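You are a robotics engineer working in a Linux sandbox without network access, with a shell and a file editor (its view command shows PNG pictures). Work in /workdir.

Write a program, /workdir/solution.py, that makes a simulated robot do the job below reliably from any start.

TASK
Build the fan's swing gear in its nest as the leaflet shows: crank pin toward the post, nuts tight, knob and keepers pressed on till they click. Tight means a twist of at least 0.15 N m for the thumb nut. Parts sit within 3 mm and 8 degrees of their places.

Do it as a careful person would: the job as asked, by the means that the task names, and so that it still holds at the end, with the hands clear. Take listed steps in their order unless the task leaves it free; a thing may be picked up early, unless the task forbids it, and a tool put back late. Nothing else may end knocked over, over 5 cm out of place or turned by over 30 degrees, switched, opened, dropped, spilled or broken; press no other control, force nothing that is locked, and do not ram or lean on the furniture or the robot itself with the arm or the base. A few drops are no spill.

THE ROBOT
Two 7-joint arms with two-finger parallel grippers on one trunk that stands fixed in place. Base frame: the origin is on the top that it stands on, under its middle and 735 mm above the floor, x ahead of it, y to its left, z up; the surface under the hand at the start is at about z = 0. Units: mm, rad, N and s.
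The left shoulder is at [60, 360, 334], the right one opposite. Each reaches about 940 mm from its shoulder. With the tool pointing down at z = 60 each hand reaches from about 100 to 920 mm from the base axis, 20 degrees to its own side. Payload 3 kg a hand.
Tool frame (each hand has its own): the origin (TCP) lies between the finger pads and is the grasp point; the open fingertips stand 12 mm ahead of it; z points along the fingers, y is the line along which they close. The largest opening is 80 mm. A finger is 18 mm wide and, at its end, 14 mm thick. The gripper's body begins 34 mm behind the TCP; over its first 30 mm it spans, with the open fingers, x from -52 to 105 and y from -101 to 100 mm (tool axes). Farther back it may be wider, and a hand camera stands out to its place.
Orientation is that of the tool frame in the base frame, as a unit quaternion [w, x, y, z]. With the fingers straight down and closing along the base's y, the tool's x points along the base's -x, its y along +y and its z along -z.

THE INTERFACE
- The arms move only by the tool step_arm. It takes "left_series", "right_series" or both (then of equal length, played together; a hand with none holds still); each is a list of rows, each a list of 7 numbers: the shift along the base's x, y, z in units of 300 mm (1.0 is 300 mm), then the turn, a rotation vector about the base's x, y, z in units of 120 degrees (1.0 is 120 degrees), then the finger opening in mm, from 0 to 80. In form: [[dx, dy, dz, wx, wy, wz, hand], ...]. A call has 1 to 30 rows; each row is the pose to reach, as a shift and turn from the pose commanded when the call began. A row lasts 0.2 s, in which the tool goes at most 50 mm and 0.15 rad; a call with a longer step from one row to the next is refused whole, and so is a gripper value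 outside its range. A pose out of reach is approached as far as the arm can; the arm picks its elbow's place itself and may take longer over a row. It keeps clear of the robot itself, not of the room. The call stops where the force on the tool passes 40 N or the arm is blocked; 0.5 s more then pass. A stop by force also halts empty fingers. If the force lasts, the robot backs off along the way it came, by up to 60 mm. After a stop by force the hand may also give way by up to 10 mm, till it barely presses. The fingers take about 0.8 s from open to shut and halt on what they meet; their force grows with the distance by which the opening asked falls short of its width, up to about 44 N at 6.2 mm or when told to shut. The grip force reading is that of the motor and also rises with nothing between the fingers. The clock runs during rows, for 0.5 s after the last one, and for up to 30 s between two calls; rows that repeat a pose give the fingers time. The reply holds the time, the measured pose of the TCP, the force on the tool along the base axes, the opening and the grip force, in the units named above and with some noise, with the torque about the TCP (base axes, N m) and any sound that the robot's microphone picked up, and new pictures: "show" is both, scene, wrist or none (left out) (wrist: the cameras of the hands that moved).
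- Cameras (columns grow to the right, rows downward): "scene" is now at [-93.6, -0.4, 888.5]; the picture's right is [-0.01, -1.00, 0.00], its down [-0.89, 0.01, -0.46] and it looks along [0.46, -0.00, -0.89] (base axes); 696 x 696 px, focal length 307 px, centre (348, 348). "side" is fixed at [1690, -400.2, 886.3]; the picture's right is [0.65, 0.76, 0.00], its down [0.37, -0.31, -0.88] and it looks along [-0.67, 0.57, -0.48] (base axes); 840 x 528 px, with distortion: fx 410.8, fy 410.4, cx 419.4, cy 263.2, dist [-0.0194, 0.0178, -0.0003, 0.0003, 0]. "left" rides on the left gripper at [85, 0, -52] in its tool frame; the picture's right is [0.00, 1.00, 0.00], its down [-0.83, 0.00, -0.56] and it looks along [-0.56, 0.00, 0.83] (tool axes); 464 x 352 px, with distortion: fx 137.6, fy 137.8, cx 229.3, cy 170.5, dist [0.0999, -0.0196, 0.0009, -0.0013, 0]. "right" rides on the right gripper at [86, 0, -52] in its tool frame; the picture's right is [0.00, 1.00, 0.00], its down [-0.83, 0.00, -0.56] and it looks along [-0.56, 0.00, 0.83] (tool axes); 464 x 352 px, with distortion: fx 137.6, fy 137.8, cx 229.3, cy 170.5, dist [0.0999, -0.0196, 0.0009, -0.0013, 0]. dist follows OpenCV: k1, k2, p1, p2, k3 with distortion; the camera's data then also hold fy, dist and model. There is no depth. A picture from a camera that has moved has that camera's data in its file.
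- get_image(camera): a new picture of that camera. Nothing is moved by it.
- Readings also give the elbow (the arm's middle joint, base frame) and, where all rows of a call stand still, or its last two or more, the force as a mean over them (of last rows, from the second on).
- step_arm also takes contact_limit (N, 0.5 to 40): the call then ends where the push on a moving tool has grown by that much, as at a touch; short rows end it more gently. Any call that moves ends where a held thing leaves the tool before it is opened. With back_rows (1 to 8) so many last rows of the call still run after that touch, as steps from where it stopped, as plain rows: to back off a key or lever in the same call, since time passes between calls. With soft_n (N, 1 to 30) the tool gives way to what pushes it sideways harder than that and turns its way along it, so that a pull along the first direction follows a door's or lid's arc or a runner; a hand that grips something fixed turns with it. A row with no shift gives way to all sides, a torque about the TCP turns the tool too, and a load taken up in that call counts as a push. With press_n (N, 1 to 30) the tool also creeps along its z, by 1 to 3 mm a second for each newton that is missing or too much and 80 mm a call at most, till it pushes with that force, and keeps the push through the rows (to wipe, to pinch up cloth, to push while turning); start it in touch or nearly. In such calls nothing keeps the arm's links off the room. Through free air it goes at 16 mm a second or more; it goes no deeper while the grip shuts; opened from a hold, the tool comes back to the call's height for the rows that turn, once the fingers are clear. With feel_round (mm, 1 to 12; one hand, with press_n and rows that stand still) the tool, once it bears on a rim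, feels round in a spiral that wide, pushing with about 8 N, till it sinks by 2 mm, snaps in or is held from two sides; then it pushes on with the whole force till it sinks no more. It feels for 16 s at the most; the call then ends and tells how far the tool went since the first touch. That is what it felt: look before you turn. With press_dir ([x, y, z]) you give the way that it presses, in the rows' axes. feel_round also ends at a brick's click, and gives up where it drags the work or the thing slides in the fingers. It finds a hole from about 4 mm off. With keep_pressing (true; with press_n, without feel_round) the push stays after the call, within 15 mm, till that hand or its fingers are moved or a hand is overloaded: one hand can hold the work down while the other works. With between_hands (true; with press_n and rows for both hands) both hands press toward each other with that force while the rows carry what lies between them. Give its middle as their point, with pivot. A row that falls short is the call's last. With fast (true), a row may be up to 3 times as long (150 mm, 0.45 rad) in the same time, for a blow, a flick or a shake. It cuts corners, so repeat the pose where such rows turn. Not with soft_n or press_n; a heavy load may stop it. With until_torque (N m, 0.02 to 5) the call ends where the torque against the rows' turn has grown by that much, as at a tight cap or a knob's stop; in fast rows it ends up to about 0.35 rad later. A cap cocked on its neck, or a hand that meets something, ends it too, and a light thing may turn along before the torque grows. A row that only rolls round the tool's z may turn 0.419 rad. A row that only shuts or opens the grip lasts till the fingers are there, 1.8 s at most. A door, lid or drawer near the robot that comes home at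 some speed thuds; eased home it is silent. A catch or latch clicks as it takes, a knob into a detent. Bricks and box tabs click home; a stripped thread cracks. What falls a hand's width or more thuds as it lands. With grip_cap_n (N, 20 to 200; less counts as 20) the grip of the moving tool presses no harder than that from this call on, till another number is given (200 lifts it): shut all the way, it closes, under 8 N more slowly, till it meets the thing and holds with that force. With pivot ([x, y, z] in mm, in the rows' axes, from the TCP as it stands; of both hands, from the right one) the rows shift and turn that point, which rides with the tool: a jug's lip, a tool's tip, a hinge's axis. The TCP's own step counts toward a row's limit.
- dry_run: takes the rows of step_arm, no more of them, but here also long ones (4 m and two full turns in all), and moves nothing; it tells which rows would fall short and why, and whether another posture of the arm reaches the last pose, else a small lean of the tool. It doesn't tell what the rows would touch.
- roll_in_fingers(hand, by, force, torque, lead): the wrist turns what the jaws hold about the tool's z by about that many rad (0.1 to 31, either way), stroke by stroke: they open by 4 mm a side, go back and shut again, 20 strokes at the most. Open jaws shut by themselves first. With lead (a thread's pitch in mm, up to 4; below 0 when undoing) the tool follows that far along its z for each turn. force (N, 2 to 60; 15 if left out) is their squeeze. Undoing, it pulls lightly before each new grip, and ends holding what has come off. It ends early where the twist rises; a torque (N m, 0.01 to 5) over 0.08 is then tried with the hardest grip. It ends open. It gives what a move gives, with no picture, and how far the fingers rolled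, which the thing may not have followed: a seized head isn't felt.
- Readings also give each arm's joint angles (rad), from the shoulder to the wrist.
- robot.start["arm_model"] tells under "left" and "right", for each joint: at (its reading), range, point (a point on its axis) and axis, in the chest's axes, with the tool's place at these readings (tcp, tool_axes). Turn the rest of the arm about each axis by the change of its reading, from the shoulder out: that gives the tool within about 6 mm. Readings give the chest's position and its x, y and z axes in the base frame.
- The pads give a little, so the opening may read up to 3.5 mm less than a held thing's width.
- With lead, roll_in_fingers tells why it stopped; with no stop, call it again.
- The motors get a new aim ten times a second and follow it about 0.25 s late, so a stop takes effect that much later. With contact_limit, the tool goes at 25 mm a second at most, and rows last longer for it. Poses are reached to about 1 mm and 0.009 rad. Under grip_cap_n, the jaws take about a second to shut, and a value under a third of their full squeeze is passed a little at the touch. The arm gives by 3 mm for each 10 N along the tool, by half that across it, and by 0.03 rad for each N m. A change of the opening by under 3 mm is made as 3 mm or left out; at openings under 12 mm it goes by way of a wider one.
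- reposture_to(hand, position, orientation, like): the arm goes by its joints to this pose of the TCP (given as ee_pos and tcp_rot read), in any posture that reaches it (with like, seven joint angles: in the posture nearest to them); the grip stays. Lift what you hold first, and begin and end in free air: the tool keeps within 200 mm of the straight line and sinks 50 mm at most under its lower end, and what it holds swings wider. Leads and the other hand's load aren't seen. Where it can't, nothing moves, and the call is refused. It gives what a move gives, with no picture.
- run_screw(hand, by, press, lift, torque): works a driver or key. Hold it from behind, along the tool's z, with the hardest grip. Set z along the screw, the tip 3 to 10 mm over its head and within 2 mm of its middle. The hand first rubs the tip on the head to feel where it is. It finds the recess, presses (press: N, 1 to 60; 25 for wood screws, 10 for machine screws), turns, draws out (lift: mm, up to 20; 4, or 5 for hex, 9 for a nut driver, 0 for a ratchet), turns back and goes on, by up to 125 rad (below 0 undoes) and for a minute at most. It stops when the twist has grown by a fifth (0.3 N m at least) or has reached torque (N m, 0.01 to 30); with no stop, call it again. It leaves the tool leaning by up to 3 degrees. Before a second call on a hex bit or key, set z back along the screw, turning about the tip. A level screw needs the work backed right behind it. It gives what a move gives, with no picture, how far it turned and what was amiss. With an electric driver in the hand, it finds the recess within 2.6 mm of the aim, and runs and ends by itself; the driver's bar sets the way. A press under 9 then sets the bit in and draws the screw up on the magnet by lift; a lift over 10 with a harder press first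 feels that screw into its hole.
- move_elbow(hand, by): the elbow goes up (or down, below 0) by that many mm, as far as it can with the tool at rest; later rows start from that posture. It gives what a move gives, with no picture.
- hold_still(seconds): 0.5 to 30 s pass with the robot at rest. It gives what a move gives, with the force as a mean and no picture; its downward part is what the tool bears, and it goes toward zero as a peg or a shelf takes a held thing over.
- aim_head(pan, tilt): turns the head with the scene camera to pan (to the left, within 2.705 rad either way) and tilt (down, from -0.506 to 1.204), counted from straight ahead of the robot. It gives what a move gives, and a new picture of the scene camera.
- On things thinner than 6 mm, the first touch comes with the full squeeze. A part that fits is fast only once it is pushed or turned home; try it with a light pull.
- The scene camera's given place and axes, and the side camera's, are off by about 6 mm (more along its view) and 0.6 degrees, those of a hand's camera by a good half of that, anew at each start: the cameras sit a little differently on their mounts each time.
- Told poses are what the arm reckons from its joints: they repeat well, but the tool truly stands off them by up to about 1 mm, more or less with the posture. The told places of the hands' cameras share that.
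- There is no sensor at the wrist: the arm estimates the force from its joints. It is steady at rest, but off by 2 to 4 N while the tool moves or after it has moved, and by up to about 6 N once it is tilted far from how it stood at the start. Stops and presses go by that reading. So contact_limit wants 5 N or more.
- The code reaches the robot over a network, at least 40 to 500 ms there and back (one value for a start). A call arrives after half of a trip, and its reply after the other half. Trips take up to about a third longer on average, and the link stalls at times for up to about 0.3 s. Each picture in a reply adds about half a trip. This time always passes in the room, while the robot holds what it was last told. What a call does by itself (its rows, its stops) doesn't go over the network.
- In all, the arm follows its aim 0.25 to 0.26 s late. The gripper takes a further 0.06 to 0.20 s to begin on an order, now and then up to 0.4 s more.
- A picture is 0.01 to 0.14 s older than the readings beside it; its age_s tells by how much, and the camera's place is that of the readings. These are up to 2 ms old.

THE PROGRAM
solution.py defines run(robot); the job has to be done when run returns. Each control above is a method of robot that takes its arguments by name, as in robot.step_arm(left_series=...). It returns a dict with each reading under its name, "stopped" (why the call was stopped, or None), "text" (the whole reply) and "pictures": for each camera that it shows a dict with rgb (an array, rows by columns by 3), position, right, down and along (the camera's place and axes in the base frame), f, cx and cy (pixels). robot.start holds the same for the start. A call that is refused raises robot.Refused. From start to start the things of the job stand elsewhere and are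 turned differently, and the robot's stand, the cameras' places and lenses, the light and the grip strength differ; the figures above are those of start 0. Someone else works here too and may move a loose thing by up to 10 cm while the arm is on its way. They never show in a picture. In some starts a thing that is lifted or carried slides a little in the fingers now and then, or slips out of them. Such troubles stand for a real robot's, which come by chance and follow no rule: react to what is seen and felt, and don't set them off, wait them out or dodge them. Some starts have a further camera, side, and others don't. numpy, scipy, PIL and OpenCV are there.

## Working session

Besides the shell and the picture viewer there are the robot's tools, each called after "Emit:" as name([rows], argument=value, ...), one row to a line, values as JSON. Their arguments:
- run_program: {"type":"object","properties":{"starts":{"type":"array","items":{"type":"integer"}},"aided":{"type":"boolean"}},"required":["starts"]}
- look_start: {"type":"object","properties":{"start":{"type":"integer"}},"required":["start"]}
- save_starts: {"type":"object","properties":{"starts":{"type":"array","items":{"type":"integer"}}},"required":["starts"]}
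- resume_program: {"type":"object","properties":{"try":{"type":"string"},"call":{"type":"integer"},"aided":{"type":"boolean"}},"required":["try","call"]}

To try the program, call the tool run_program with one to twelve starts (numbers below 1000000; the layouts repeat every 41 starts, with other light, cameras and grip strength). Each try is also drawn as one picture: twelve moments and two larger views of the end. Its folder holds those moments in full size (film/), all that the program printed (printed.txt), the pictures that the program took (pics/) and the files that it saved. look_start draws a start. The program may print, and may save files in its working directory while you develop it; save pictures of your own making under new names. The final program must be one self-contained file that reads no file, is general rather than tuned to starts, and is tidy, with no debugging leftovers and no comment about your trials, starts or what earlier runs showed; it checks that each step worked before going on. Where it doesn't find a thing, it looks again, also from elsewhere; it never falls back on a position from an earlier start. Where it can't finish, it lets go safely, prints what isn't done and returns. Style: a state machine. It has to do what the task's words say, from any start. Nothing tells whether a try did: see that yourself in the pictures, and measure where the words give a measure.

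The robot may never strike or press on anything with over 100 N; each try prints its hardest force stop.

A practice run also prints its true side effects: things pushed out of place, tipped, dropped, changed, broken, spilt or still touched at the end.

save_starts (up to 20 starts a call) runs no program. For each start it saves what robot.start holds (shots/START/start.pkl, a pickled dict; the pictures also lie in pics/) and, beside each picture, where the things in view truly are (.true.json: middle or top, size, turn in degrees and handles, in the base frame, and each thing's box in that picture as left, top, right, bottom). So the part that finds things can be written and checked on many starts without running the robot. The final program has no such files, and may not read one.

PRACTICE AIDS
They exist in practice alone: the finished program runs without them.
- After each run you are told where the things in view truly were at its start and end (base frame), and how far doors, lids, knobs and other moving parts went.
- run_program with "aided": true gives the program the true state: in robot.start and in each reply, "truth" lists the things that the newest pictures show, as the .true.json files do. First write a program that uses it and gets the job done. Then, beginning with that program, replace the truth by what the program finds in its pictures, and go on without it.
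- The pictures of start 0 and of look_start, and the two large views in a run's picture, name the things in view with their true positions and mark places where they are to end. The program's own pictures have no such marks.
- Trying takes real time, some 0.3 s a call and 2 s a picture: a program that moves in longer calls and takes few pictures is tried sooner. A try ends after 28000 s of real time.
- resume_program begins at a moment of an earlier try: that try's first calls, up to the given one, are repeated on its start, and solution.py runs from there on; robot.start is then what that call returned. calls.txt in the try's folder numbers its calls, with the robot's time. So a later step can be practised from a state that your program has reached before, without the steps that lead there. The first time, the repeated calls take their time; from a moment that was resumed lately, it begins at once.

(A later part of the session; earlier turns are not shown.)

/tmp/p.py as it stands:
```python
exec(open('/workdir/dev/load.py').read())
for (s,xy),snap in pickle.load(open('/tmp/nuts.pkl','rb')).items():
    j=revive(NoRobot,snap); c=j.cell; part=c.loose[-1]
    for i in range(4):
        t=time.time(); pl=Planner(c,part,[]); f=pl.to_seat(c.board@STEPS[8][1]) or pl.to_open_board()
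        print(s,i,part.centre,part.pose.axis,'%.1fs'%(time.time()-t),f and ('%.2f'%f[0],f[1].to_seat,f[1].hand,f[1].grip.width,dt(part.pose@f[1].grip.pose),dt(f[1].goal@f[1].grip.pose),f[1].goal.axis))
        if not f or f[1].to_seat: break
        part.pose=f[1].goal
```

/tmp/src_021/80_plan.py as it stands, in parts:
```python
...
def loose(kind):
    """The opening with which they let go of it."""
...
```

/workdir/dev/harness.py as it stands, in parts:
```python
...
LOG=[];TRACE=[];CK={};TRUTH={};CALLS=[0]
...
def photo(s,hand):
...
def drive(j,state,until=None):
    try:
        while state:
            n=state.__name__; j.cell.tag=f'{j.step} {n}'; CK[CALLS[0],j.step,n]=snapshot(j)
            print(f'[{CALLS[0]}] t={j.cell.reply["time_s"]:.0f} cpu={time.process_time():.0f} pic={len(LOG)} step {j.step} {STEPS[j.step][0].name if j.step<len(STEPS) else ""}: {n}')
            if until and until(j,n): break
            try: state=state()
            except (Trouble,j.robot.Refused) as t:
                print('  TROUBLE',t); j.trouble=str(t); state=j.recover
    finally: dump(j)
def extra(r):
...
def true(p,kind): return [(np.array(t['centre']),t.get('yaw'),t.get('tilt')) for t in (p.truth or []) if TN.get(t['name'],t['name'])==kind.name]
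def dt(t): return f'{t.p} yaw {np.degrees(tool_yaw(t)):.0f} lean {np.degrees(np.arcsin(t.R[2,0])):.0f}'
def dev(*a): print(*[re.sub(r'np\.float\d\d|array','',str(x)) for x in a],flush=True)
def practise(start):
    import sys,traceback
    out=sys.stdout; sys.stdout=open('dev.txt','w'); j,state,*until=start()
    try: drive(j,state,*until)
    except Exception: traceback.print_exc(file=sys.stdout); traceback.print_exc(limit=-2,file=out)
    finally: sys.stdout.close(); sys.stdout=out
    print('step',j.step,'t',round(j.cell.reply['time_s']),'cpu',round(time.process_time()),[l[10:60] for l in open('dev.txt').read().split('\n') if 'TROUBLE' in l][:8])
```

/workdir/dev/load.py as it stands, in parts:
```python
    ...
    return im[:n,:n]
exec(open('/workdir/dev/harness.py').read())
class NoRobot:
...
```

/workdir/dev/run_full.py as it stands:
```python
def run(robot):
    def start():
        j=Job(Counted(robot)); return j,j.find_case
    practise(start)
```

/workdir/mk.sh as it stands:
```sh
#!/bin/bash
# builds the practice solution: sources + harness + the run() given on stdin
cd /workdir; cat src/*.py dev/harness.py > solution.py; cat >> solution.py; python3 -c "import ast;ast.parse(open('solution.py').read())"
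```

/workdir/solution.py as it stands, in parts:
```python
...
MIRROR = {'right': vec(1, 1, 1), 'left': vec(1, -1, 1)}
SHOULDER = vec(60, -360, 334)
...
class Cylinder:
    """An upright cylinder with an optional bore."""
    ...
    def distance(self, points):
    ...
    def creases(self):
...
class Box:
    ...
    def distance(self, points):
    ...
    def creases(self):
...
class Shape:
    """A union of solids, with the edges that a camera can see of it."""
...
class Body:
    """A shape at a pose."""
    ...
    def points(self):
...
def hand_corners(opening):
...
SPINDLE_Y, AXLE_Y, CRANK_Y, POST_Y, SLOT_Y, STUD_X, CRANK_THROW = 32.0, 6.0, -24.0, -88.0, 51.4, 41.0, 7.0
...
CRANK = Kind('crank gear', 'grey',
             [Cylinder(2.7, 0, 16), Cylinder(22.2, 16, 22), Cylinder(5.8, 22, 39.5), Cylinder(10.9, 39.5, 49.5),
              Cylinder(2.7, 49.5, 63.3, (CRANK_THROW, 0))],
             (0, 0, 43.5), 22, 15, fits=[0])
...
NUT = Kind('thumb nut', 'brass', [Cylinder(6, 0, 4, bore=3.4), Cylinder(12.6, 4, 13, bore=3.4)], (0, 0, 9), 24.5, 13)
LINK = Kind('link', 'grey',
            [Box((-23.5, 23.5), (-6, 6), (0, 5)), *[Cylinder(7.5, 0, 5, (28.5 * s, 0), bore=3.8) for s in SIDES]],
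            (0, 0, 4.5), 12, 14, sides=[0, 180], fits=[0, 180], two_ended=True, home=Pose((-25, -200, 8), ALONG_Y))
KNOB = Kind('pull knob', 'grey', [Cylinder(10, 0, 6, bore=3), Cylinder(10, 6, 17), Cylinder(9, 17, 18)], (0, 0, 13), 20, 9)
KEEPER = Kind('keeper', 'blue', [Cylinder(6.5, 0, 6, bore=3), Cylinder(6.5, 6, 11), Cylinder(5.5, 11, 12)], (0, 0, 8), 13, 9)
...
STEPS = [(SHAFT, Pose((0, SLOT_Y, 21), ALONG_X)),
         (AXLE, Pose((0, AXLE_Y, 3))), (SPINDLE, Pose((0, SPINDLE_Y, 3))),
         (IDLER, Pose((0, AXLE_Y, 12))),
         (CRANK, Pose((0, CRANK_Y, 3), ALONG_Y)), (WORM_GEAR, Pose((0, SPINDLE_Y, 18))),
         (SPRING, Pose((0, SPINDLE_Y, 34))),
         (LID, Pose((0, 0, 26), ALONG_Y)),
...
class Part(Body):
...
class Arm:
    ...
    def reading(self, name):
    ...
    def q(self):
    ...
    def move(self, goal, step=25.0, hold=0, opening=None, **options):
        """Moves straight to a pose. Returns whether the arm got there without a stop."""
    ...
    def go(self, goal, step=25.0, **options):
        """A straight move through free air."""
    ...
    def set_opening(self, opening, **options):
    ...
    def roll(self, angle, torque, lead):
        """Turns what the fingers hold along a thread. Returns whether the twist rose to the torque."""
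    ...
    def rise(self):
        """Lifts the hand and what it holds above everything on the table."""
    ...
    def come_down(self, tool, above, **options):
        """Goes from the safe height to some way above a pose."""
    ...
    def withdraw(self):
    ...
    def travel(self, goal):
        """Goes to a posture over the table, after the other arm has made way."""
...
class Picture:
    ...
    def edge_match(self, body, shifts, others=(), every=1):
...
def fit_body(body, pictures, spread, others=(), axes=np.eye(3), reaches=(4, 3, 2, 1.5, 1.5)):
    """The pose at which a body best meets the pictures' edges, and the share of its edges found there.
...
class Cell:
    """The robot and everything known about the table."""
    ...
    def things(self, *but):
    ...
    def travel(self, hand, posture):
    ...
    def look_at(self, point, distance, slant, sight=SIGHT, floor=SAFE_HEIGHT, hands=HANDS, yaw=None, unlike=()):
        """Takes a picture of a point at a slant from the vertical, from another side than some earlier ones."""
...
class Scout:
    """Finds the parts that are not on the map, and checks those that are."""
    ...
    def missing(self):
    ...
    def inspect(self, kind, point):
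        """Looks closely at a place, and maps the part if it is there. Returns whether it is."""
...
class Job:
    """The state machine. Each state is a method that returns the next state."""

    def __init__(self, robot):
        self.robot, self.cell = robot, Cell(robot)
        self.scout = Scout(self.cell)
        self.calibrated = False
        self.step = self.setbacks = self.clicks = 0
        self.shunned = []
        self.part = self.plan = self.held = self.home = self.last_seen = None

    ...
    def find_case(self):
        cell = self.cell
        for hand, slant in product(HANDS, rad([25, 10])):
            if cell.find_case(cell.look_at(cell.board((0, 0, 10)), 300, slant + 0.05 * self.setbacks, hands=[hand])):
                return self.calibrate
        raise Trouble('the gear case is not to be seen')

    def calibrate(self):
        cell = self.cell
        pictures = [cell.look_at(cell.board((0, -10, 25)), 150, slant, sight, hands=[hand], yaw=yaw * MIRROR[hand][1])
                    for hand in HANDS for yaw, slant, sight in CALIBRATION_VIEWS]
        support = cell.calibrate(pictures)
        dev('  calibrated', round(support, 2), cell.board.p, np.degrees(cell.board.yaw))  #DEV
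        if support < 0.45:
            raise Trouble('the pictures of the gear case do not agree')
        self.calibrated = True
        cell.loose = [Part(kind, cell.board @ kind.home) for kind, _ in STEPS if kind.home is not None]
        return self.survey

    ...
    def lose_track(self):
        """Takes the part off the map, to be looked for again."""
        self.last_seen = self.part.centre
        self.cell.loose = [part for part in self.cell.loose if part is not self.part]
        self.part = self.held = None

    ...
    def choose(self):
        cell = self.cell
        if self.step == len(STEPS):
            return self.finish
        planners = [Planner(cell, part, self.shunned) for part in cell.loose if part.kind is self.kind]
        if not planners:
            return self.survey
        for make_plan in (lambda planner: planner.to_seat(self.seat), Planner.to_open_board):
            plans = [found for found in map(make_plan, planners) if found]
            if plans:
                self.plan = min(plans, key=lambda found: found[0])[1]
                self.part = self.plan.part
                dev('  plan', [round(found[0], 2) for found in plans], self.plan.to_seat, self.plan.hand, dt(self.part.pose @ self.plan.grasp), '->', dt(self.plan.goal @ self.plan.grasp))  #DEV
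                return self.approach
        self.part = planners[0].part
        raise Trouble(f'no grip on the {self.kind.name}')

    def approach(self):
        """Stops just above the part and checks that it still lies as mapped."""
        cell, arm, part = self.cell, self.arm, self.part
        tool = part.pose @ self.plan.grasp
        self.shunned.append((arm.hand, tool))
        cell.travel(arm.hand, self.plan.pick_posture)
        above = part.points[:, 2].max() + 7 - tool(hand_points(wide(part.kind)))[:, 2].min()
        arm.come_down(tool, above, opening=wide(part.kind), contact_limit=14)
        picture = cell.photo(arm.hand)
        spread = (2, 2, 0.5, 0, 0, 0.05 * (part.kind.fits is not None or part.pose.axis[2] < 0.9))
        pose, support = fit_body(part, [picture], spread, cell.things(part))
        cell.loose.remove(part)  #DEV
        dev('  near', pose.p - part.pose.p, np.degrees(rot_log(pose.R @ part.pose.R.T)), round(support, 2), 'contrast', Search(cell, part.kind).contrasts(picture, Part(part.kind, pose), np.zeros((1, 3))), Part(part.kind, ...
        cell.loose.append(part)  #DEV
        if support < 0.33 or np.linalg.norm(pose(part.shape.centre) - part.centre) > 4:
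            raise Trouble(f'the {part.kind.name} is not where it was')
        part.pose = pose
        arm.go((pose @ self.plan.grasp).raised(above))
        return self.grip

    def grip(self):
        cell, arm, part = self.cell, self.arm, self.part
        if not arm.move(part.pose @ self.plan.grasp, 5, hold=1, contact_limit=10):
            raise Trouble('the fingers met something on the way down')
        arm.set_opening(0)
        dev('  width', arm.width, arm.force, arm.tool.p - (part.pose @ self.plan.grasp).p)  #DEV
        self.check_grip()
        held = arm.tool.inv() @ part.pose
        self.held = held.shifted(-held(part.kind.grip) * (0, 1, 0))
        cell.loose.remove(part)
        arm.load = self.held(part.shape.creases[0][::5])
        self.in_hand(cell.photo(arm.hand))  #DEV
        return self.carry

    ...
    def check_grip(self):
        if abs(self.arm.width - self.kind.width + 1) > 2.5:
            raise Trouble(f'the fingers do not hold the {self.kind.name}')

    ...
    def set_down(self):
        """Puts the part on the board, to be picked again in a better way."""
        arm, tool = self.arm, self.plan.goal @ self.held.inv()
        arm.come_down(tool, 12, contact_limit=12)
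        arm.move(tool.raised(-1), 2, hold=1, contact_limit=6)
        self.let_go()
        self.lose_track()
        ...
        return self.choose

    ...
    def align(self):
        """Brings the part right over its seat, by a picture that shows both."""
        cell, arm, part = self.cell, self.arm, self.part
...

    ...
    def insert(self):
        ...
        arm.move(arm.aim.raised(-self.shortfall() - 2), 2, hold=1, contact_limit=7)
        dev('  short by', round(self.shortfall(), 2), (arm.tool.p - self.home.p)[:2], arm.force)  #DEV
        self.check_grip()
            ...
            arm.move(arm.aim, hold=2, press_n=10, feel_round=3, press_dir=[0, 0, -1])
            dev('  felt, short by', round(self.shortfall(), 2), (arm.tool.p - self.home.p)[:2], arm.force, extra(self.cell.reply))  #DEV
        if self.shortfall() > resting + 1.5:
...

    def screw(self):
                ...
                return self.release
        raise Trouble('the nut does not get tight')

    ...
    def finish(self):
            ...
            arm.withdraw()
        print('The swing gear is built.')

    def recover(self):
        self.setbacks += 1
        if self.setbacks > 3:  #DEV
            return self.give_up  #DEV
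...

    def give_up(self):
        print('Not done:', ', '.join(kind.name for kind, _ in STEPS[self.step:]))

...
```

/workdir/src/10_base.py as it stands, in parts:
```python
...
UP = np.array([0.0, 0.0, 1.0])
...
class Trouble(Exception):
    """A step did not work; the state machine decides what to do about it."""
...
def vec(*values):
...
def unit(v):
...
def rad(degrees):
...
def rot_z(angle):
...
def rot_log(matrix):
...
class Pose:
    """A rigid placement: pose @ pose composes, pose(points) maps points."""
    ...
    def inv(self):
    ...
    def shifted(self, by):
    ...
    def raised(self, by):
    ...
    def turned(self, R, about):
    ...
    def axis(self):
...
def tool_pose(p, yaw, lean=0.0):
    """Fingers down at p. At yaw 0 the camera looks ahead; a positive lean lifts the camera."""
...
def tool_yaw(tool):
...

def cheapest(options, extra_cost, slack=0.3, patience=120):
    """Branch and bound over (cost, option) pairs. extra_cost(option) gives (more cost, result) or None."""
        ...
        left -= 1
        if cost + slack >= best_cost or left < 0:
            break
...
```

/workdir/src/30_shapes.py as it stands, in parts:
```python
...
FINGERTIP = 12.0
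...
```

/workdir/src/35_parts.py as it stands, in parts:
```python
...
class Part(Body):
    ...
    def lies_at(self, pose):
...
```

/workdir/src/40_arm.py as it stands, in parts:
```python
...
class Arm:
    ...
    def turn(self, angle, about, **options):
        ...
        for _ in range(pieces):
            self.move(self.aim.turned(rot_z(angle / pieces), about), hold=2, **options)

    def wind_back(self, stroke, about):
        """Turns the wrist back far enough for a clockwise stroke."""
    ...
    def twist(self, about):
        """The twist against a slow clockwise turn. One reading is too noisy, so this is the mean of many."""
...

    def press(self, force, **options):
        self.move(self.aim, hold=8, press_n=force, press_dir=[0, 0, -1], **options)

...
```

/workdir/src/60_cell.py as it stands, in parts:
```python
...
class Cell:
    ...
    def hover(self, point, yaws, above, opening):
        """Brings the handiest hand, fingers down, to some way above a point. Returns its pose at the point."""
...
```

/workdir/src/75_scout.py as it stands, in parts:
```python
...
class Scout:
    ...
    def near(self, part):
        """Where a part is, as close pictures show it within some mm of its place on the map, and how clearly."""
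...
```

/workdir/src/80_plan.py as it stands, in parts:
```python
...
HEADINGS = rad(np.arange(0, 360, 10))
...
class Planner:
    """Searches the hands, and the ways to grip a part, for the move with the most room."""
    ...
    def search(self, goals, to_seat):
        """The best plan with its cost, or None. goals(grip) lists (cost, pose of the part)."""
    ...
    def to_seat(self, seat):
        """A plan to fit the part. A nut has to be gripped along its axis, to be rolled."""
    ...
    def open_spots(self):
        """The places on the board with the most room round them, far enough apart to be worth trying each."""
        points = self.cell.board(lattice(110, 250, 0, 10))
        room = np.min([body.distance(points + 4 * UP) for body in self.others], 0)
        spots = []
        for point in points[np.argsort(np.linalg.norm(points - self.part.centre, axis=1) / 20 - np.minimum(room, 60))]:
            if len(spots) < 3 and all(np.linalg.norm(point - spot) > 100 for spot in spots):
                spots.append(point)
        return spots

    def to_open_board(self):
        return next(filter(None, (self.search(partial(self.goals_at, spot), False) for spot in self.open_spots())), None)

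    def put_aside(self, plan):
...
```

```bash
cd /workdir && python3 - <<'E'
def sub(f,a,b):
    s=open(f).read(); assert s.count(a)==1,(f,a); open(f,'w').write(s.replace(a,b))
f='src/80_plan.py'
sub(f,'''        room = np.min([body.distance(points + 4 * UP) for body in self.others], 0)
        spots = []
        for point in points[np.argsort(np.linalg.norm(points - self.part.centre, axis=1) / 20 - np.minimum(room, 60))]:
''','''        room = np.min([body.distance(points + 4 * UP) for body in self.others], 0)
        from_foot = np.hypot(points[:, 0] - SHOULDER[0], np.abs(points[:, 1]) + SHOULDER[1])
        cost = np.linalg.norm(points - self.part.centre, axis=1) / 20 - np.minimum(room, 60) - np.minimum(from_foot, 320) / 5
        spots = []
        for point in points[cost.argsort()]:
''')
sub(f,'''        return next(filter(None, (self.search(partial(self.goals_at, spot), False) for spot in self.open_spots())), None)
''','''        return best_of(self.search(partial(self.goals_at, spot), False) for spot in self.open_spots())
''')
sub('src/10_base.py','''def cheapest(options''','''def best_of(results):
    """The cheapest of some (cost, result) pairs, of which any may be None."""
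    return min(filter(None, results), key=lambda pair: pair[0], default=None)


def cheapest(options''')
sub('src/10_base.py',"if cost + slack >= best_cost or left < 0:","if cost + slack >= best_cost or left < 0:")
E
cat > src/90_job.py <<'E'


# ---------------------------------------------------------------- the job

CALIBRATION_VIEWS = rad([(-30, 41, 28), (45, 11, 28), (100, 45, 10), (165, 26, 40)])
NUT_PITCH, NUT_RUN, NUT_TCP, NUT_OPENING = 1.0, 38.0, 15.0, 36
TIGHT, TOO_TIGHT = 0.15, 0.6
PUSHES = (15, 22, 30, None)
BOSS = Shape(Cylinder(10.9, 45, 49.5))
PIN, CAPPED_PIN = Shape(CRANK.shape.solids[-1]), Shape(Cylinder(6.5, 54.3, 65.3, (CRANK_THROW, 0)))
CRANK_STEP, LINK_STEP, KEEPER_STEP = ([kind for kind, _ in STEPS].index(kind) for kind in (CRANK, LINK, KEEPER))
MOST_SETBACKS = 12


class Job:
    """The state machine. Each state is a method that returns the next state."""

    def __init__(self, robot):
        self.robot, self.cell = robot, Cell(robot)
        self.scout = Scout(self.cell)
        self.calibrated = self.fastened = False
        self.step = self.setbacks = self.blocks = self.clicks = 0
        self.shunned = []
        self.part = self.plan = self.held = self.goal = self.last_seen = None

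    def run(self):
        state = self.find_case
        while state:
            try:
                state = state()
            except (Trouble, self.robot.Refused) as trouble:
                print(f'Step {self.step + 1}: {trouble}')
                self.setbacks += 1
                state = self.recover
            if state and self.setbacks > MOST_SETBACKS:
                state = self.give_up()

    @property
    def kind(self):
        return STEPS[self.step][0]

    @property
    def seat(self):
        return self.cell.case.pose @ STEPS[self.step][1]

    @property
    def arm(self):
        return self.cell.arms[self.cell.active]

    # -- getting to know the table

    def find_case(self):
        cell = self.cell
        for hand, slant in product(HANDS, rad([25, 10])):
            if cell.find_case(cell.look_at(cell.board((0, 0, 10)), 300, slant + 0.05 * self.setbacks, hands=[hand])):
                return self.calibrate
        raise Trouble('the gear case is not to be seen')

    def calibrate(self):
        cell = self.cell
        pictures = [cell.look_at(cell.board((0, -10, 25)), 150, slant, sight, hands=[hand], yaw=yaw * MIRROR[hand][1])
                    for hand in HANDS for yaw, slant, sight in CALIBRATION_VIEWS]
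        support = cell.calibrate(pictures)
        dev('  calibrated', round(support, 2), cell.board.p, np.degrees(cell.board.yaw))  #DEV
        if support < 0.45:
            raise Trouble('the pictures of the gear case do not agree')
        self.calibrated = True
        cell.loose = [Part(kind, cell.board @ kind.home) for kind, _ in STEPS if kind.home is not None]
        return self.survey

    def survey(self):
        """Maps the parts that are missing. One that is nowhere on the table may have fallen into its seat."""
        cell = self.cell
        self.scout.survey(self.last_seen)
        if any(part.kind is self.kind for part in cell.loose):
            return self.choose
        self.setbacks += 1
        if self.setbacks % 3 == 0:
            cell.loose = []
        self.part, self.goal = Part(self.kind, self.seat), self.seat
        cell.fitted.append(self.part)
        return self.verify

    def lose_track(self):
        """Takes the part off the map, to be looked for again."""
        cell, self.last_seen = self.cell, self.part.centre
        cell.loose, cell.fitted = ([part for part in parts if part is not self.part] for parts in (cell.loose, cell.fitted))
        self.part = self.held = None

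    def next_step(self):
        self.step, self.setbacks, self.shunned, self.fastened = self.step + 1, 0, [], False
        self.part = self.last_seen = None
        return self.true_crank if self.step in (LINK_STEP, KEEPER_STEP, len(STEPS)) else self.choose

    # -- picking

    def choose(self):
        cell = self.cell
        if self.step == len(STEPS):
            return self.finish
        planners = [Planner(cell, part, self.shunned) for part in cell.loose if part.kind is self.kind]
        if not planners:
            return self.survey
        found = (best_of(planner.to_seat(self.seat) for planner in planners)
                 or best_of(planner.to_open_board() for planner in planners))
        if found is None:
            self.part = planners[0].part
            raise Trouble(f'no grip on the {self.kind.name}')
        self.plan, self.part, self.blocks = found[1], found[1].part, 0
        dev('  plan', round(found[0], 2), self.plan.to_seat, self.plan.hand, dt(self.part.pose @ self.plan.grip.pose), '->', dt(self.plan.goal @ self.plan.grip.pose))  #DEV
        return self.approach

    def approach(self):
        """Stops just above the part and checks that it still lies as mapped."""
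        cell, part, grip = self.cell, self.part, self.plan.grip
        tool = part.pose @ grip.pose
        self.shunned.append((self.plan.hand, tool))
        cell.travel(self.plan.hand, self.plan.pick_posture)
        above = part.points[:, 2].max() + 7 - tool(hand_corners(grip.wide))[:, 2].min()
        self.arm.come_down(tool, above, opening=grip.wide, contact_limit=14)
        picture = cell.photo(cell.active)
        spread = (2, 2, 0.5, 0, 0, 0.05 * (part.kind.fits is not None or part.pose.axis[2] < 0.9))
        pose, support = fit_body(part, [picture], spread, cell.things(part))
        dev('  near', pose.p - part.pose.p, np.degrees(rot_log(pose.R @ part.pose.R.T)), round(support, 2), Part(part.kind, pose).centre, true(picture, part.kind))  #DEV
        if support < 0.33 or np.linalg.norm(pose(part.shape.centre) - part.centre) > 4:
            raise Trouble(f'the {part.kind.name} is not where it was')
        part.pose = pose
        self.arm.go((pose @ grip.pose).raised(above))
        return self.grip

    def grip(self):
        cell, arm, part, grip = self.cell, self.arm, self.part, self.plan.grip
        if not arm.move(part.pose @ grip.pose, 5, hold=1, contact_limit=10):
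            raise Trouble('the fingers met something on the way down')
        arm.set_opening(0)
        dev('  width', arm.width, arm.force, arm.tool.p - (part.pose @ grip.pose).p)  #DEV
        self.check_grip()
        held = arm.tool.inv() @ part.pose
        self.held = held.shifted(-held(grip.pose.p) * (0, 1, 0))
        cell.loose.remove(part)
        arm.load = self.held(part.shape.creases[0][::5])
        self.in_hand(cell.photo(arm.hand))  #DEV
        return self.carry

    def in_hand(self, picture):  #DEV
        part = Part(self.kind, picture.tool @ self.held)  #DEV
        dev('  in hand TRUE', [((t[0] - part.centre) @ picture.tool.R, t[1:]) for t in true(picture, part.kind) if np.linalg.norm(t[0] - part.centre) < 25])  #DEV

    def grips_part(self):
        return abs(self.arm.width - self.plan.grip.width + 1) < 2.5

    def check_grip(self):
        if not self.grips_part():
            raise Trouble(f'the fingers do not hold the {self.kind.name}')

    def carry(self):
        self.cell.travel(self.plan.hand, self.plan.place_posture)
        self.check_grip()
        self.goal = self.plan.goal
        self.arm.come_down(self.goal @ self.held.inv(), self.kind.entry + 8 if self.plan.to_seat else 20, contact_limit=12)
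        return self.align if self.plan.to_seat else self.set_down

    def let_go(self):
        arm = self.arm
        self.part.pose, self.held = arm.tool @ self.held, None
        arm.load = np.zeros((0, 3))
        arm.set_opening(self.plan.grip.loose)

    def lower_to_board(self):
        self.arm.move(self.goal.raised(-1) @ self.held.inv(), 2, hold=1, contact_limit=6)
        self.let_go()
        self.arm.rise()

    def set_down(self):
        """Puts the part on the board, to be picked again in a better way."""
        self.setbacks += 1
        self.lower_to_board()
        self.lose_track()
        self.scout.inspect(self.kind, self.last_seen)
        return self.choose

    # -- fitting

    def align(self):
        """Brings the part right over its seat, by a picture that shows both."""
        cell, arm, part = self.cell, self.arm, self.part
        in_case = cell.case.pose.inv() @ self.plan.goal
        for _ in range(3):
            self.check_grip()
            picture = cell.photo(arm.hand)
            part.pose = picture.tool @ self.held
            self.in_hand(picture)  #DEV
            case, support = fit_body(cell.case, [picture], (1, 1, 1, 0.003, 0.003, 0.003), [part, *cell.fitted],
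                                     reaches=(3, 2, 1.5, 1.5))
            self.goal = case @ in_case
            dev('  case', case.p - cell.case.pose.p, round(support, 2), 'error', self.goal.p - part.pose.p, np.degrees(rot_log(self.goal.R @ part.pose.R.T)))  #DEV
            if np.linalg.norm((self.goal.p - part.pose.p)[:2]) < 0.4:
                break
            arm.go(self.goal.raised(self.kind.entry + 4) @ part.pose.inv() @ arm.aim, hold=1)
        return self.insert

    def offset(self):
        """How far the part in the hand is from its seat."""
        return self.arm.tool.p - (self.goal @ self.held.inv()).p

    def straighten(self):
        """Takes back most of a sideways drift, so that nothing is left leaning."""
        drift = self.offset() * (1, 1, 0)
        self.arm.move(self.arm.aim.shifted(-unit(drift) * max(np.linalg.norm(drift) - 0.7, 0)), 1, hold=1)

    def insert(self):
        """Lowers the part till it bears. A few mm may be left over where it has slid down in the fingers."""
        arm, kind, self.clicks = self.arm, self.kind, self.cell.clicks
        arm.move(arm.aim.raised(-self.offset()[2] - 2), 2, hold=1, contact_limit=7)
        dev('  short by', round(self.offset()[2], 2), self.offset()[:2], arm.force)  #DEV
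        self.check_grip()
        if self.offset()[2] > kind.proud + 1.5:
            arm.press(10, feel_round=3 + 2 * self.blocks)
            dev('  felt, short by', round(self.offset()[2], 2), self.offset()[:2], arm.force, extra(self.cell.reply))  #DEV
            self.check_grip()
            if self.offset()[2] > max(kind.proud + 3.5, 5.5):
                raise Trouble(f'the {kind.name} does not go in')
            self.straighten()
        return {NUT: self.screw, KNOB: self.press, KEEPER: self.press}.get(kind, self.release)

    def leave_in_seat(self):
        self.part.pose, self.held = self.goal, None
        self.arm.load = np.zeros((0, 3))
        self.cell.fitted.append(self.part)

    def release(self):
        self.leave_in_seat()
        self.arm.set_opening(self.plan.grip.loose)
        return self.verify

    def screw(self):
        """Runs the nut down its stud. The hand drifts as it rolls, so it is set right between the runs."""
        if self.held is None:
            self.cell.hover(self.goal.p + NUT_TCP * UP, HEADINGS, self.kind.proud / 2, NUT_OPENING)
        else:
            self.leave_in_seat()
        arm, left = self.arm, NUT_RUN
        for _ in range(4):
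            rolled, tight = arm.roll(float(np.clip(left + 2, 3, 31)), 0.2, NUT_PITCH)
            left -= rolled
            dev('  rolled', rolled, tight, arm.tool.p - self.goal.p)  #DEV
            height = NUT_TCP + max(left, 0) * NUT_PITCH / (2 * np.pi)
            arm.move(tool_pose(self.goal.p + height * UP, tool_yaw(arm.aim)), 3, hold=1, opening=NUT_OPENING, contact_limit=10)
            if left < (6 if tight else 0):
                break
        return self.tighten

    def tighten(self):
        """Turns the nut with the full grip, and measures the twist against that of the empty hand."""
        arm, stud, twists = self.arm, self.goal.p, []
        for _ in range(6):
            arm.wind_back(3.0, stud)
            idle = arm.twist(stud)
            arm.set_opening(0)
            if abs(arm.width - NUT.width + 1) > 2.5:
                raise Trouble('the fingers do not hold the nut')
            arm.turn(-2.0, stud, until_torque=TOO_TIGHT)
            twists.append(arm.twist(stud) - idle)
            dev('  twist', round(twists[-1], 3), round(idle, 3), arm.width, arm.reading('finger_force'), arm.tool.p - stud, arm.q[6])  #DEV
            arm.set_opening(NUT_OPENING)
            self.fastened = np.mean(twists[-2:]) > TIGHT
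            if self.fastened:
                return self.verify
        raise Trouble('the nut does not get tight')

    def push_till_click(self):
        arm = self.arm
        for force in PUSHES if self.held is None else PUSHES[:-1]:
            if self.cell.clicks == self.clicks:
                if force:
                    arm.press(force)
                else:
                    arm.move(arm.aim.raised(-18), 2, hold=1)
                dev('  pressed', force, arm.tool.p - self.goal.p, arm.force, extra(self.cell.reply))  #DEV
        self.fastened = self.cell.clicks > self.clicks

    def press(self):
        self.push_till_click()
        self.straighten()
        return self.release

    def press_on_top(self):
        """Presses with the shut fingertips on a part that has not clicked in the grip."""
        top = self.cell.hover(self.goal.p + (self.kind.height + FINGERTIP) * UP, HEADINGS, self.kind.proud + 6, 0)
        self.arm.move(top.raised(-2), 2, hold=1, contact_limit=7)
        dev('  touch', self.arm.tool.p - top.p)  #DEV
        self.push_till_click()
        self.setbacks += 2
        return self.verify

    def verify(self):
        """Looks whether the part sits in its seat, and decides what is still to be done with it."""
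        part, kind = self.part, self.kind
        found, support = self.scout.near(part)
        on_stud = kind.proud and support > 0.3 and np.linalg.norm((found.centre - part.centre)[:2]) < 2.5
        if self.fastened and on_stud and kind is not NUT or support > 0.3 and found.lies_at(part.pose) and (self.fastened or not kind.proud):
            return self.next_step
        if on_stud:
            return self.screw if kind is NUT else self.press_on_top
        print(f'Step {self.step + 1}: the {kind.name} is not in its seat')
        self.lose_track()
        self.setbacks, self.fastened = self.setbacks + 1, False
        if support > 0.45:
            self.cell.loose.append(found)
        return self.choose

    # -- the crank's turn

    def crank_turn(self, picture, pin, span):
        """The crank's pose as a picture shows its boss, and the turn of the pin from there; None if it is not seen."""
        cell, crank = self.cell, self.cell.fitted[CRANK_STEP]
        others = [body for body in cell.things(crank) if body.distance(crank.pose((CRANK_THROW, 0, 62))) > 0]
        seat = cell.case.pose @ STEPS[CRANK_STEP][1]
        boss, boss_support = fit_body(Body(BOSS, seat), [picture], (1.5, 1.5, 0.3, 0, 0, 0), others + [Body(pin, seat)], reaches=(3, 2, 1.5, 1.5))
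        turns = rad(np.arange(-span, span + 1, 3))
        shifts = rot_z(turns) @ (CRANK_THROW * seat.R[:, 0]) - CRANK_THROW * seat.R[:, 0]
        turn = turns[picture.edge_match(Body(pin, boss), shifts, others).argmax()]
        pose, support = fit_body(Body(pin, boss @ Pose(R=rot_z(turn))), [picture], (0.2, 1, 0.3, 0, 0, 0), others,
                                 boss.R @ rot_z(turn), (2, 1.5, 1.5))
        x, y, _ = boss.inv()(pose((CRANK_THROW, 0, 0)))
        dev('  crank', np.degrees(turn), np.degrees(np.arctan2(y, x)).round(1), boss.p - seat.p, round(boss_support, 2), round(support, 2), true(picture, CRANK))  #DEV
        return (boss, np.arctan2(y, x)) if min(support, boss_support) > 0.3 else None

    def true_crank(self):
        """Checks that the crank pin still points at the post, and turns the crank back by its pin if not."""
        cell = self.cell
        pin = CAPPED_PIN if self.step > KEEPER_STEP else PIN
        grip = vec(CRANK_THROW, 0, 57 + FINGERTIP)
        seat = cell.case.pose @ STEPS[CRANK_STEP][1]
        tool = cell.hover(seat(grip), seat.yaw + vec(0, np.pi), 16, 30)
        arm = self.arm
        for _ in range(4):
            found = self.crank_turn(cell.photo(arm.hand), pin, 45 if self.step > LINK_STEP else 180)
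            if found is None or abs(found[1]) < rad(3.5):
                return self.choose
            boss, turn = found
            at_pin = Pose(boss(grip), tool.R).turned(rot_z(np.clip(turn, -0.7, 0.7)), boss.p)
            at_pin = at_pin.shifted(boss(rot_z(turn) @ grip) - at_pin.p)
            arm.go(at_pin.raised(16))
            arm.go(at_pin, 4, hold=1, contact_limit=8)
            arm.set_opening(0)
            arm.turn(-np.clip(turn, -0.7, 0.7), boss.p)
            arm.set_opening(30)
            arm.go(arm.aim.raised(16))
            arm.go(tool.raised(16), hold=1)
        print('The crank pin may not point quite at the post.')
        return self.choose

    # -- the end, and setbacks

    def finish(self):
        for arm in self.cell.arms.values():
            arm.withdraw()
        print('The swing gear is built.')

    def put_aside(self):
        self.part.pose = self.arm.tool @ self.held
        self.plan = Planner(self.cell, self.part, []).put_aside(self.plan)

    def recover(self):
        """Gets the hand clear, and goes on from what it still holds."""
        if not self.calibrated:
            return self.find_case
        if self.held is not None and self.grips_part():
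            self.arm.rise()
            self.blocks += 1
            if self.blocks > 1:
                self.put_aside()
            return self.carry
        if self.held is not None:
            self.let_go()
        self.arm.set_opening(max(self.arm.opening, self.arm.width + 8))
        self.arm.rise()
        if self.part in self.cell.fitted:
            return self.verify
        if self.part is not None:
            self.lose_track()
        return self.choose

    def give_up(self):
        """Puts down what the hand holds, clears the table and says what is left."""
        with suppress(Trouble, self.robot.Refused):
            if self.held is not None and self.grips_part():
                self.arm.rise()
                self.put_aside()
                self.carry()
                self.lower_to_board()
        for arm in self.cell.arms.values():
            with suppress(Trouble, self.robot.Refused):
                arm.set_opening(max(arm.opening, arm.width + 8))
                arm.withdraw()
        print('Not done:', ', '.join(kind.name for kind, _ in STEPS[self.step:]) or 'the last check')
E
python3 - <<'E'
def sub(f,a,b):
    s=open(f).read(); assert s.count(a)==1,(f,a); open(f,'w').write(s.replace(a,b))
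f='/workdir/dev/harness.py'
sub(f,"print('  TROUBLE',t); j.trouble=str(t); state=j.recover","print('  TROUBLE',j.step,t); j.setbacks+=1; state=j.recover\n            if state and j.setbacks>DEV_SETBACKS: print('  TROUBLE gave up'); state=j.give_up()")
sub(f,"LOG=[];","DEV_SETBACKS=8;LOG=[];")
sub(f,"if 'TROUBLE' in l][:8])","if 'TROUBLE' in l or 'in its seat' in l][:8])")
E
./mk.sh < dev/run_full.py; python3 -m pyflakes solution.py 2>&1 | head; python3 /tmp/p.py | cut -c1-220
```

```text
python3.13: No module named pyflakes
1 0 [ 201.59 -479.31    9.17] [-0.01 -0.51  0.86] 4.0s ('4.43', False, 'right', 24.5, '[ 201.48 -484.27   16.05] yaw -90 lean 38', '[ 411.19 -289.43   26.54] yaw 30 lean 7', array([-0., -0.,  1.]))
1 1 [ 410.51 -289.82   18.09] [-0. -0.  1.] 0.2s ('0.31', True, 'right', 24.5, '[ 410.51 -289.82   26.59] yaw 40 lean 0', '[401.06 -49.83  74.59] yaw 40 lean 0', array([0., 0., 1.]))
3 0 [ 192.03 -261.14   12.51] [-0.83  0.01  0.55] 4.2s ('10.10', False, 'right', 24.5, '[ 189.25 -259.49   22.21] yaw -173 lean 3', '[ 401.39 -203.41   30.2 ] yaw 120 lean -30', array([-0.19,  0.33,  0.92]))
3 1 [ 399.74 -200.56   20.53] [-0.19  0.33  0.92] 0.2s ('1.27', True, 'left', 24.5, '[ 398.12 -197.74   28.39] yaw -60 lean -23', '[401.27  49.44  75.23] yaw -40 lean 0', array([0., 0., 1.]))
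9 0 [ 140.69 -106.08    9.87] [-0.52  0.05  0.85] 3.4s ('3.89', False, 'left', 24.5, '[ 139.16 -105.66   20.49] yaw 178 lean 2', '[ 357.2  -117.71   28.42] yaw -30 lean -30', array([-0., -0.,  1.]))
9 1 [ 360.88 -119.83   18.56] [-0. -0.  1.] 0.2s ('0.34', True, 'left', 24.5, '[ 360.88 -119.83   27.06] yaw -30 lean -0', '[351.62  50.15  75.06] yaw -40 lean 0', array([0., 0., 1.]))
9 0 [ 232.2  -382.75   13.41] [ 0.05 -1.   -0.06] 4.7s ('18.03', False, 'left', np.float64(13.0), '[ 235.27 -383.47   27.05] yaw -177 lean -12', '[ 351.   -199.85   38.66] yaw -30 lean -0', array([ 0.5 ,  0.87, -0.  ]))
9 1 [ 351.   -199.85   24.66] [ 0.5   0.87 -0.  ] 8.8s ('5.93', False, 'right', 24.5, '[ 354.37 -194.01   28.9 ] yaw 60 lean 45', '[ 352.18 -201.89   28.15] yaw 120 lean -30', array([-0.13,  0.22,  0.97]))
9 2 [ 351.   -199.85   20.54] [-0.13  0.22  0.97] 0.2s ('0.95', True, 'left', 24.5, '[ 349.9  -197.94   28.75] yaw -60 lean -15', '[351.62  50.15  75.06] yaw -40 lean 0', array([0., 0., 1.]))
15 0 [ 179.5  -288.47   12.91] [-0.99  0.   -0.13] 6.6s ('19.40', False, 'right', 24.5, '[ 183.02 -288.49   18.6 ] yaw -0 lean 45', '[ 403.6  -352.36   29.24] yaw -30 lean 53', array([-0.87,  0.5 ,  0.  ]))
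15 1 [ 399.92 -350.24   24.06] [-0.87  0.5   0.  ] 6.3s ('6.31', False, 'left', 24.5, '[ 394.08 -346.86   31.42] yaw -30 lean -30', '[ 455.33 -272.96   27.72] yaw -150 lean 45', array([0.22, 0.13, 0.97]))
15 2 [ 459.98 -270.28   19.29] [0.22 0.13 0.97] 0.2s ('1.47', True, 'right', 24.5, '[ 461.88 -269.18   27.5 ] yaw 30 lean 15', '[ 401.1  -100.24   74.46] yaw 40 lean 0', array([0., 0., 1.]))
```

```bash
cd /workdir && python3 - <<'E'
def sub(f,a,b):
    s=open(f).read(); assert s.count(a)==1,(f,a); open(f,'w').write(s.replace(a,b))
f='src/90_job.py'
sub(f,'''        on_stud = kind.proud and support > 0.3 and np.linalg.norm((found.centre - part.centre)[:2]) < 2.5
        if self.fastened and on_stud and kind is not NUT or support > 0.3 and found.lies_at(part.pose) and (self.fastened or not kind.proud):
            return self.next_step
        if on_stud:
            return self.screw if kind is NUT else self.press_on_top
''','''        seated = support > 0.3 and found.lies_at(part.pose)
        if seated and not kind.proud:
            return self.next_step
        if kind.proud and support > 0.3 and np.linalg.norm((found.centre - part.centre)[:2]) < 2.5:
            if self.fastened and (seated or kind is not NUT):
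                return self.next_step
            self.setbacks += 1
            return self.screw if kind is NUT else self.press_on_top
''')
sub(f,'''            self.cell.loose.append(found)
        return self.choose
''','''            self.cell.loose.append(found)
        return self.survey
''')
sub(f,"        self.setbacks += 2\n","")
sub(f,"if self.setbacks % 3 == 0:","if self.setbacks > 3:")
sub(f,"arm, kind, self.clicks = self.arm, self.kind, self.cell.clicks","arm, kind = self.arm, self.kind")
sub(f,"        self.part = self.last_seen = None\n        return self.true","        self.part, self.last_seen, self.clicks = None, None, self.cell.clicks\n        return self.true")
sub(f,'''            self.lose_track()
        return self.choose

    def give_up''','''            self.lose_track()
        return self.survey if self.step < len(STEPS) else self.finish

    def give_up''')
sub(f,"arm.press(10, feel_round=3 + 2 * self.blocks)","arm.press(10, 2, feel_round=3 + 2 * self.blocks)")
sub(f,"arm.press(force)","arm.press(force, 8)")
f='src/40_arm.py'
sub(f,'''    def press(self, force, **options):
        self.move(self.aim, hold=8,''','''    def press(self, force, rows, **options):
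        self.move(self.aim, hold=rows,''')
sub(f,'''            self.move(self.aim.turned(rot_z(angle / pieces), about), hold=2, **options)
''','''            if not self.move(self.aim.turned(rot_z(angle / pieces), about), hold=2, **options):
                break
''')
E
./mk.sh < dev/run_full.py
```

```text
(no output)
```

Emit:
run_program(starts=[9,15,6,12], aided=true)

```text
start 9: the program ran to its end; ended at 2040 s after 984 calls; force stops 0; side effects: none; picture: runs/024_start9/film.png
truly, at the start (base frame, mm): worm shaft middle [244.0, 220.0, 26.0], turned -90.0 degrees; clutch spindle middle [220.0, 300.0, 44.0], turned -90.0 degrees; idler gear middle [294.0, 279.0, 23.0], turned -115.0 degrees; crank gear middle [409.0, 305.0, 44.0], turned 166.0 degrees; worm gear middle [436.0, 171.0, 20.0], turned 5.0 degrees; gear case lid middle [409.0, -233.0, 23.0], turned -74.0 degrees; swing link middle [285.0, -150.0, 23.0], turned -90.0 degrees; thumb nut middle [140.0, -106.0, 9.0], turned 17.0 degrees; thumb nut middle [231.0, -384.0, 12.0], turned -177.0 degrees; pull knob middle [190.0, -333.0, 21.0], turned -19.0 degrees; link keeper middle [312.0, -326.0, 18.0], turned 55.0 degrees; link keeper middle [312.0, -281.0, 18.0], turned -166.0 degrees; swing gear leaflet middle [582.0, 50.0, 133.0], turned -90.0 degrees; gear case middle [310.0, 32.0, 45.0], turned -90.0 degrees; swing gear board middle [310.0, 50.0, 14.0], turned -90.0 degrees
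truly, at the end (base frame, mm): worm shaft middle [304.0, 101.0, 33.0], turned -90.0 degrees; crank gear middle [310.0, 26.0, 47.0], turned -89.0 degrees; gear case lid middle [310.0, 55.0, 49.0], turned -90.0 degrees; swing link middle [310.0, -10.0, 67.0], turned -90.0 degrees; thumb nut middle [351.0, 50.0, 66.0], turned -29.0 degrees; thumb nut middle [269.0, 50.0, 66.0], turned 159.0 degrees; pull knob middle [310.0, 82.0, 79.0], turned 19.0 degrees; link keeper middle [310.0, -38.0, 77.0], turned 18.0 degrees; link keeper middle [310.0, 19.0, 75.0], turned 155.0 degrees
step 14 t 2040 cpu 154 ['9 no grip on the thumb nut', '9 the nut does not get tight']

start 15: the program ran to its end; ended at 1563 s after 683 calls; force stops 0; side effects: none; picture: runs/024_start15/film.png
truly, at the start (base frame, mm): worm shaft middle [294.0, 70.0, 26.0], turned -90.0 degrees; clutch spindle middle [270.0, 150.0, 44.0], turned -90.0 degrees; idler gear middle [314.0, 245.0, 23.0], turned 109.0 degrees; crank gear middle [324.0, 153.0, 44.0], turned -123.0 degrees; worm gear middle [487.0, -165.0, 20.0], turned -125.0 degrees; clutch spring middle [244.0, -303.0, 17.0], turned -23.0 degrees; gear case lid middle [471.0, -379.0, 23.0], turned -8.0 degrees; swing link middle [335.0, -300.0, 23.0], turned -90.0 degrees; thumb nut middle [178.0, -288.0, 12.0], turned 90.0 degrees; thumb nut middle [240.0, -518.0, 19.0], turned 16.0 degrees; pull knob middle [212.0, -471.0, 21.0], turned 51.0 degrees; link keeper middle [367.0, -526.0, 8.0], turned 3.0 degrees; link keeper middle [367.0, -411.0, 18.0], turned -4.0 degrees; swing gear leaflet middle [632.0, -100.0, 133.0], turned -90.0 degrees; gear case middle [360.0, -118.0, 45.0], turned -90.0 degrees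; swing gear board middle [360.0, -100.0, 14.0], turned -90.0 degrees
truly, at the end (base frame, mm): worm shaft middle [355.0, -49.0, 33.0], turned -90.0 degrees; clutch spindle middle [360.0, -68.0, 47.0], turned -76.0 degrees; idler gear middle [361.0, -94.0, 35.0], turned 99.0 degrees; crank gear middle [360.0, -124.0, 47.0], turned -89.0 degrees; worm gear middle [360.0, -68.0, 38.0], turned -51.0 degrees; gear case lid middle [361.0, -96.0, 49.0], turned -90.0 degrees; swing link middle [361.0, -160.0, 67.0], turned -90.0 degrees; thumb nut middle [319.0, -101.0, 66.0], turned -139.0 degrees; thumb nut middle [401.0, -100.0, 66.0], turned -50.0 degrees; pull knob middle [360.0, -68.0, 79.0], turned -62.0 degrees; link keeper middle [361.0, -131.0, 75.0], turned 28.0 degrees
step 14 t 1563 cpu 116 ['13 the right arm was stopped: stopped (right hand)']

start 6: the program ran to its end; ended at 1682 s after 670 calls; force stops 0; side effects: none; picture: runs/024_start6/film.png
truly, at the start (base frame, mm): worm shaft middle [244.0, 270.0, 26.0], turned -90.0 degrees; clutch spindle middle [220.0, 350.0, 44.0], turned -90.0 degrees; idler axle middle [220.0, 420.0, 32.0], turned -90.0 degrees; idler gear middle [277.0, 364.0, 23.0], turned 25.0 degrees; crank gear middle [419.0, 322.0, 44.0], turned 134.0 degrees; worm gear middle [412.0, 129.0, 20.0], turned 179.0 degrees; clutch spring middle [132.0, -101.0, 5.0], turned 139.0 degrees; gear case lid middle [320.0, -340.0, 19.0], turned -5.0 degrees; swing link middle [285.0, -100.0, 23.0], turned -90.0 degrees; thumb nut middle [155.0, -148.0, 19.0], turned 107.0 degrees; thumb nut middle [-3.0, -190.0, 7.0], turned -35.0 degrees; pull knob middle [180.0, -247.0, 21.0], turned 59.0 degrees;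 link keeper middle [317.0, -217.0, 18.0], turned 115.0 degrees; swing gear leaflet middle [590.0, 111.0, 133.0], turned -90.0 degrees
truly, at the end (base frame, mm): worm shaft middle [306.0, 151.0, 33.0], turned -90.0 degrees; clutch spindle middle [311.0, 132.0, 47.0], turned 140.0 degrees; idler gear middle [310.0, 107.0, 35.0], turned 24.0 degrees; crank gear middle [310.0, 76.0, 47.0], turned -91.0 degrees; gear case lid middle [311.0, 105.0, 49.0], turned -91.0 degrees; swing link middle [285.0, -100.0, 23.0], turned -90.0 degrees; thumb nut middle [351.0, 100.0, 66.0], turned 49.0 degrees; thumb nut middle [-3.0, -190.0, 7.0], turned -35.0 degrees; pull knob middle [180.0, -247.0, 21.0], turned 59.0 degrees; link keeper middle [317.0, -217.0, 18.0], turned 115.0 degrees
step 9 t 1682 cpu 241 ['8 the thumb nut is not where it was', '9 the fingers met something on the way down', '9 the right arm did not get through: out of reach', '9 the fingers met something on the way down', '9 the fingers met something on the way down', '9 the fingers met something on the way down', '9 the fingers met something on the way down', '9 the fingers met something on the way down']

start 12: the program ran to its end; ended at 922 s after 411 calls; force stops 0; side effects: none; picture: runs/024_start12/film.png
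truly, at the start (base frame, mm): worm shaft middle [294.0, 120.0, 26.0], turned -90.0 degrees; clutch spindle middle [270.0, 200.0, 44.0], turned -90.0 degrees; idler gear middle [311.0, 365.0, 23.0], turned 3.0 degrees; crank gear middle [487.0, 262.0, 44.0], turned -173.0 degrees; worm gear middle [501.0, -2.0, 20.0], turned 7.0 degrees; gear case lid middle [421.0, -274.0, 23.0], turned -90.0 degrees; swing link middle [335.0, -250.0, 23.0], turned -90.0 degrees; thumb nut middle [213.0, -278.0, 19.0], turned -19.0 degrees; thumb nut middle [276.0, -343.0, 19.0], turned 149.0 degrees; pull knob middle [269.0, -493.0, 9.0], turned -35.0 degrees; link keeper middle [429.0, -393.0, 18.0], turned -141.0 degrees; swing gear leaflet middle [636.0, -35.0, 133.0], turned -89.0 degrees; gear case middle [360.0, -68.0, 45.0], turned -90.0 degrees; swing gear board middle [360.0, -50.0, 14.0], turned -90.0 degrees
truly, at the end (base frame, mm): worm shaft middle [354.0, 1.0, 33.0], turned -90.0 degrees; clutch spindle middle [360.0, -18.0, 47.0], turned -79.0 degrees; idler gear middle [360.0, -44.0, 35.0], turned 3.0 degrees; crank gear middle [360.0, -74.0, 47.0], turned -90.0 degrees; gear case lid middle [360.0, -44.0, 49.0], turned -91.0 degrees; swing link middle [335.0, -250.0, 23.0], turned -90.0 degrees; thumb nut middle [212.0, -278.0, 19.0], turned -20.0 degrees; thumb nut middle [401.0, -50.0, 66.0], turned 141.0 degrees; pull knob middle [269.0, -493.0, 9.0], turned -35.0 degrees; link keeper middle [429.0, -393.0, 18.0], turned -141.0 degrees; link keeper middle [352.0, -447.0, 18.0], turned -147.0 degrees; gear case middle [360.0, -68.0, 45.0], turned -91.0 degrees; swing gear board middle [360.0, -50.0, 14.0], turned -90.0 degrees
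step 9 t 922 cpu 71 ['9 the right arm did not get through: out of reach', '9 the right arm did not get through: out of reach', '9 the right arm did not get through: out of reach', '9 the right arm did not get through: out of reach', '9 the right arm did not get through: out of reach', '9 the right arm did not get through: out of reach', '9 the right arm did not get through: out of reach', '9 the right arm did not get through: out of reach']
```

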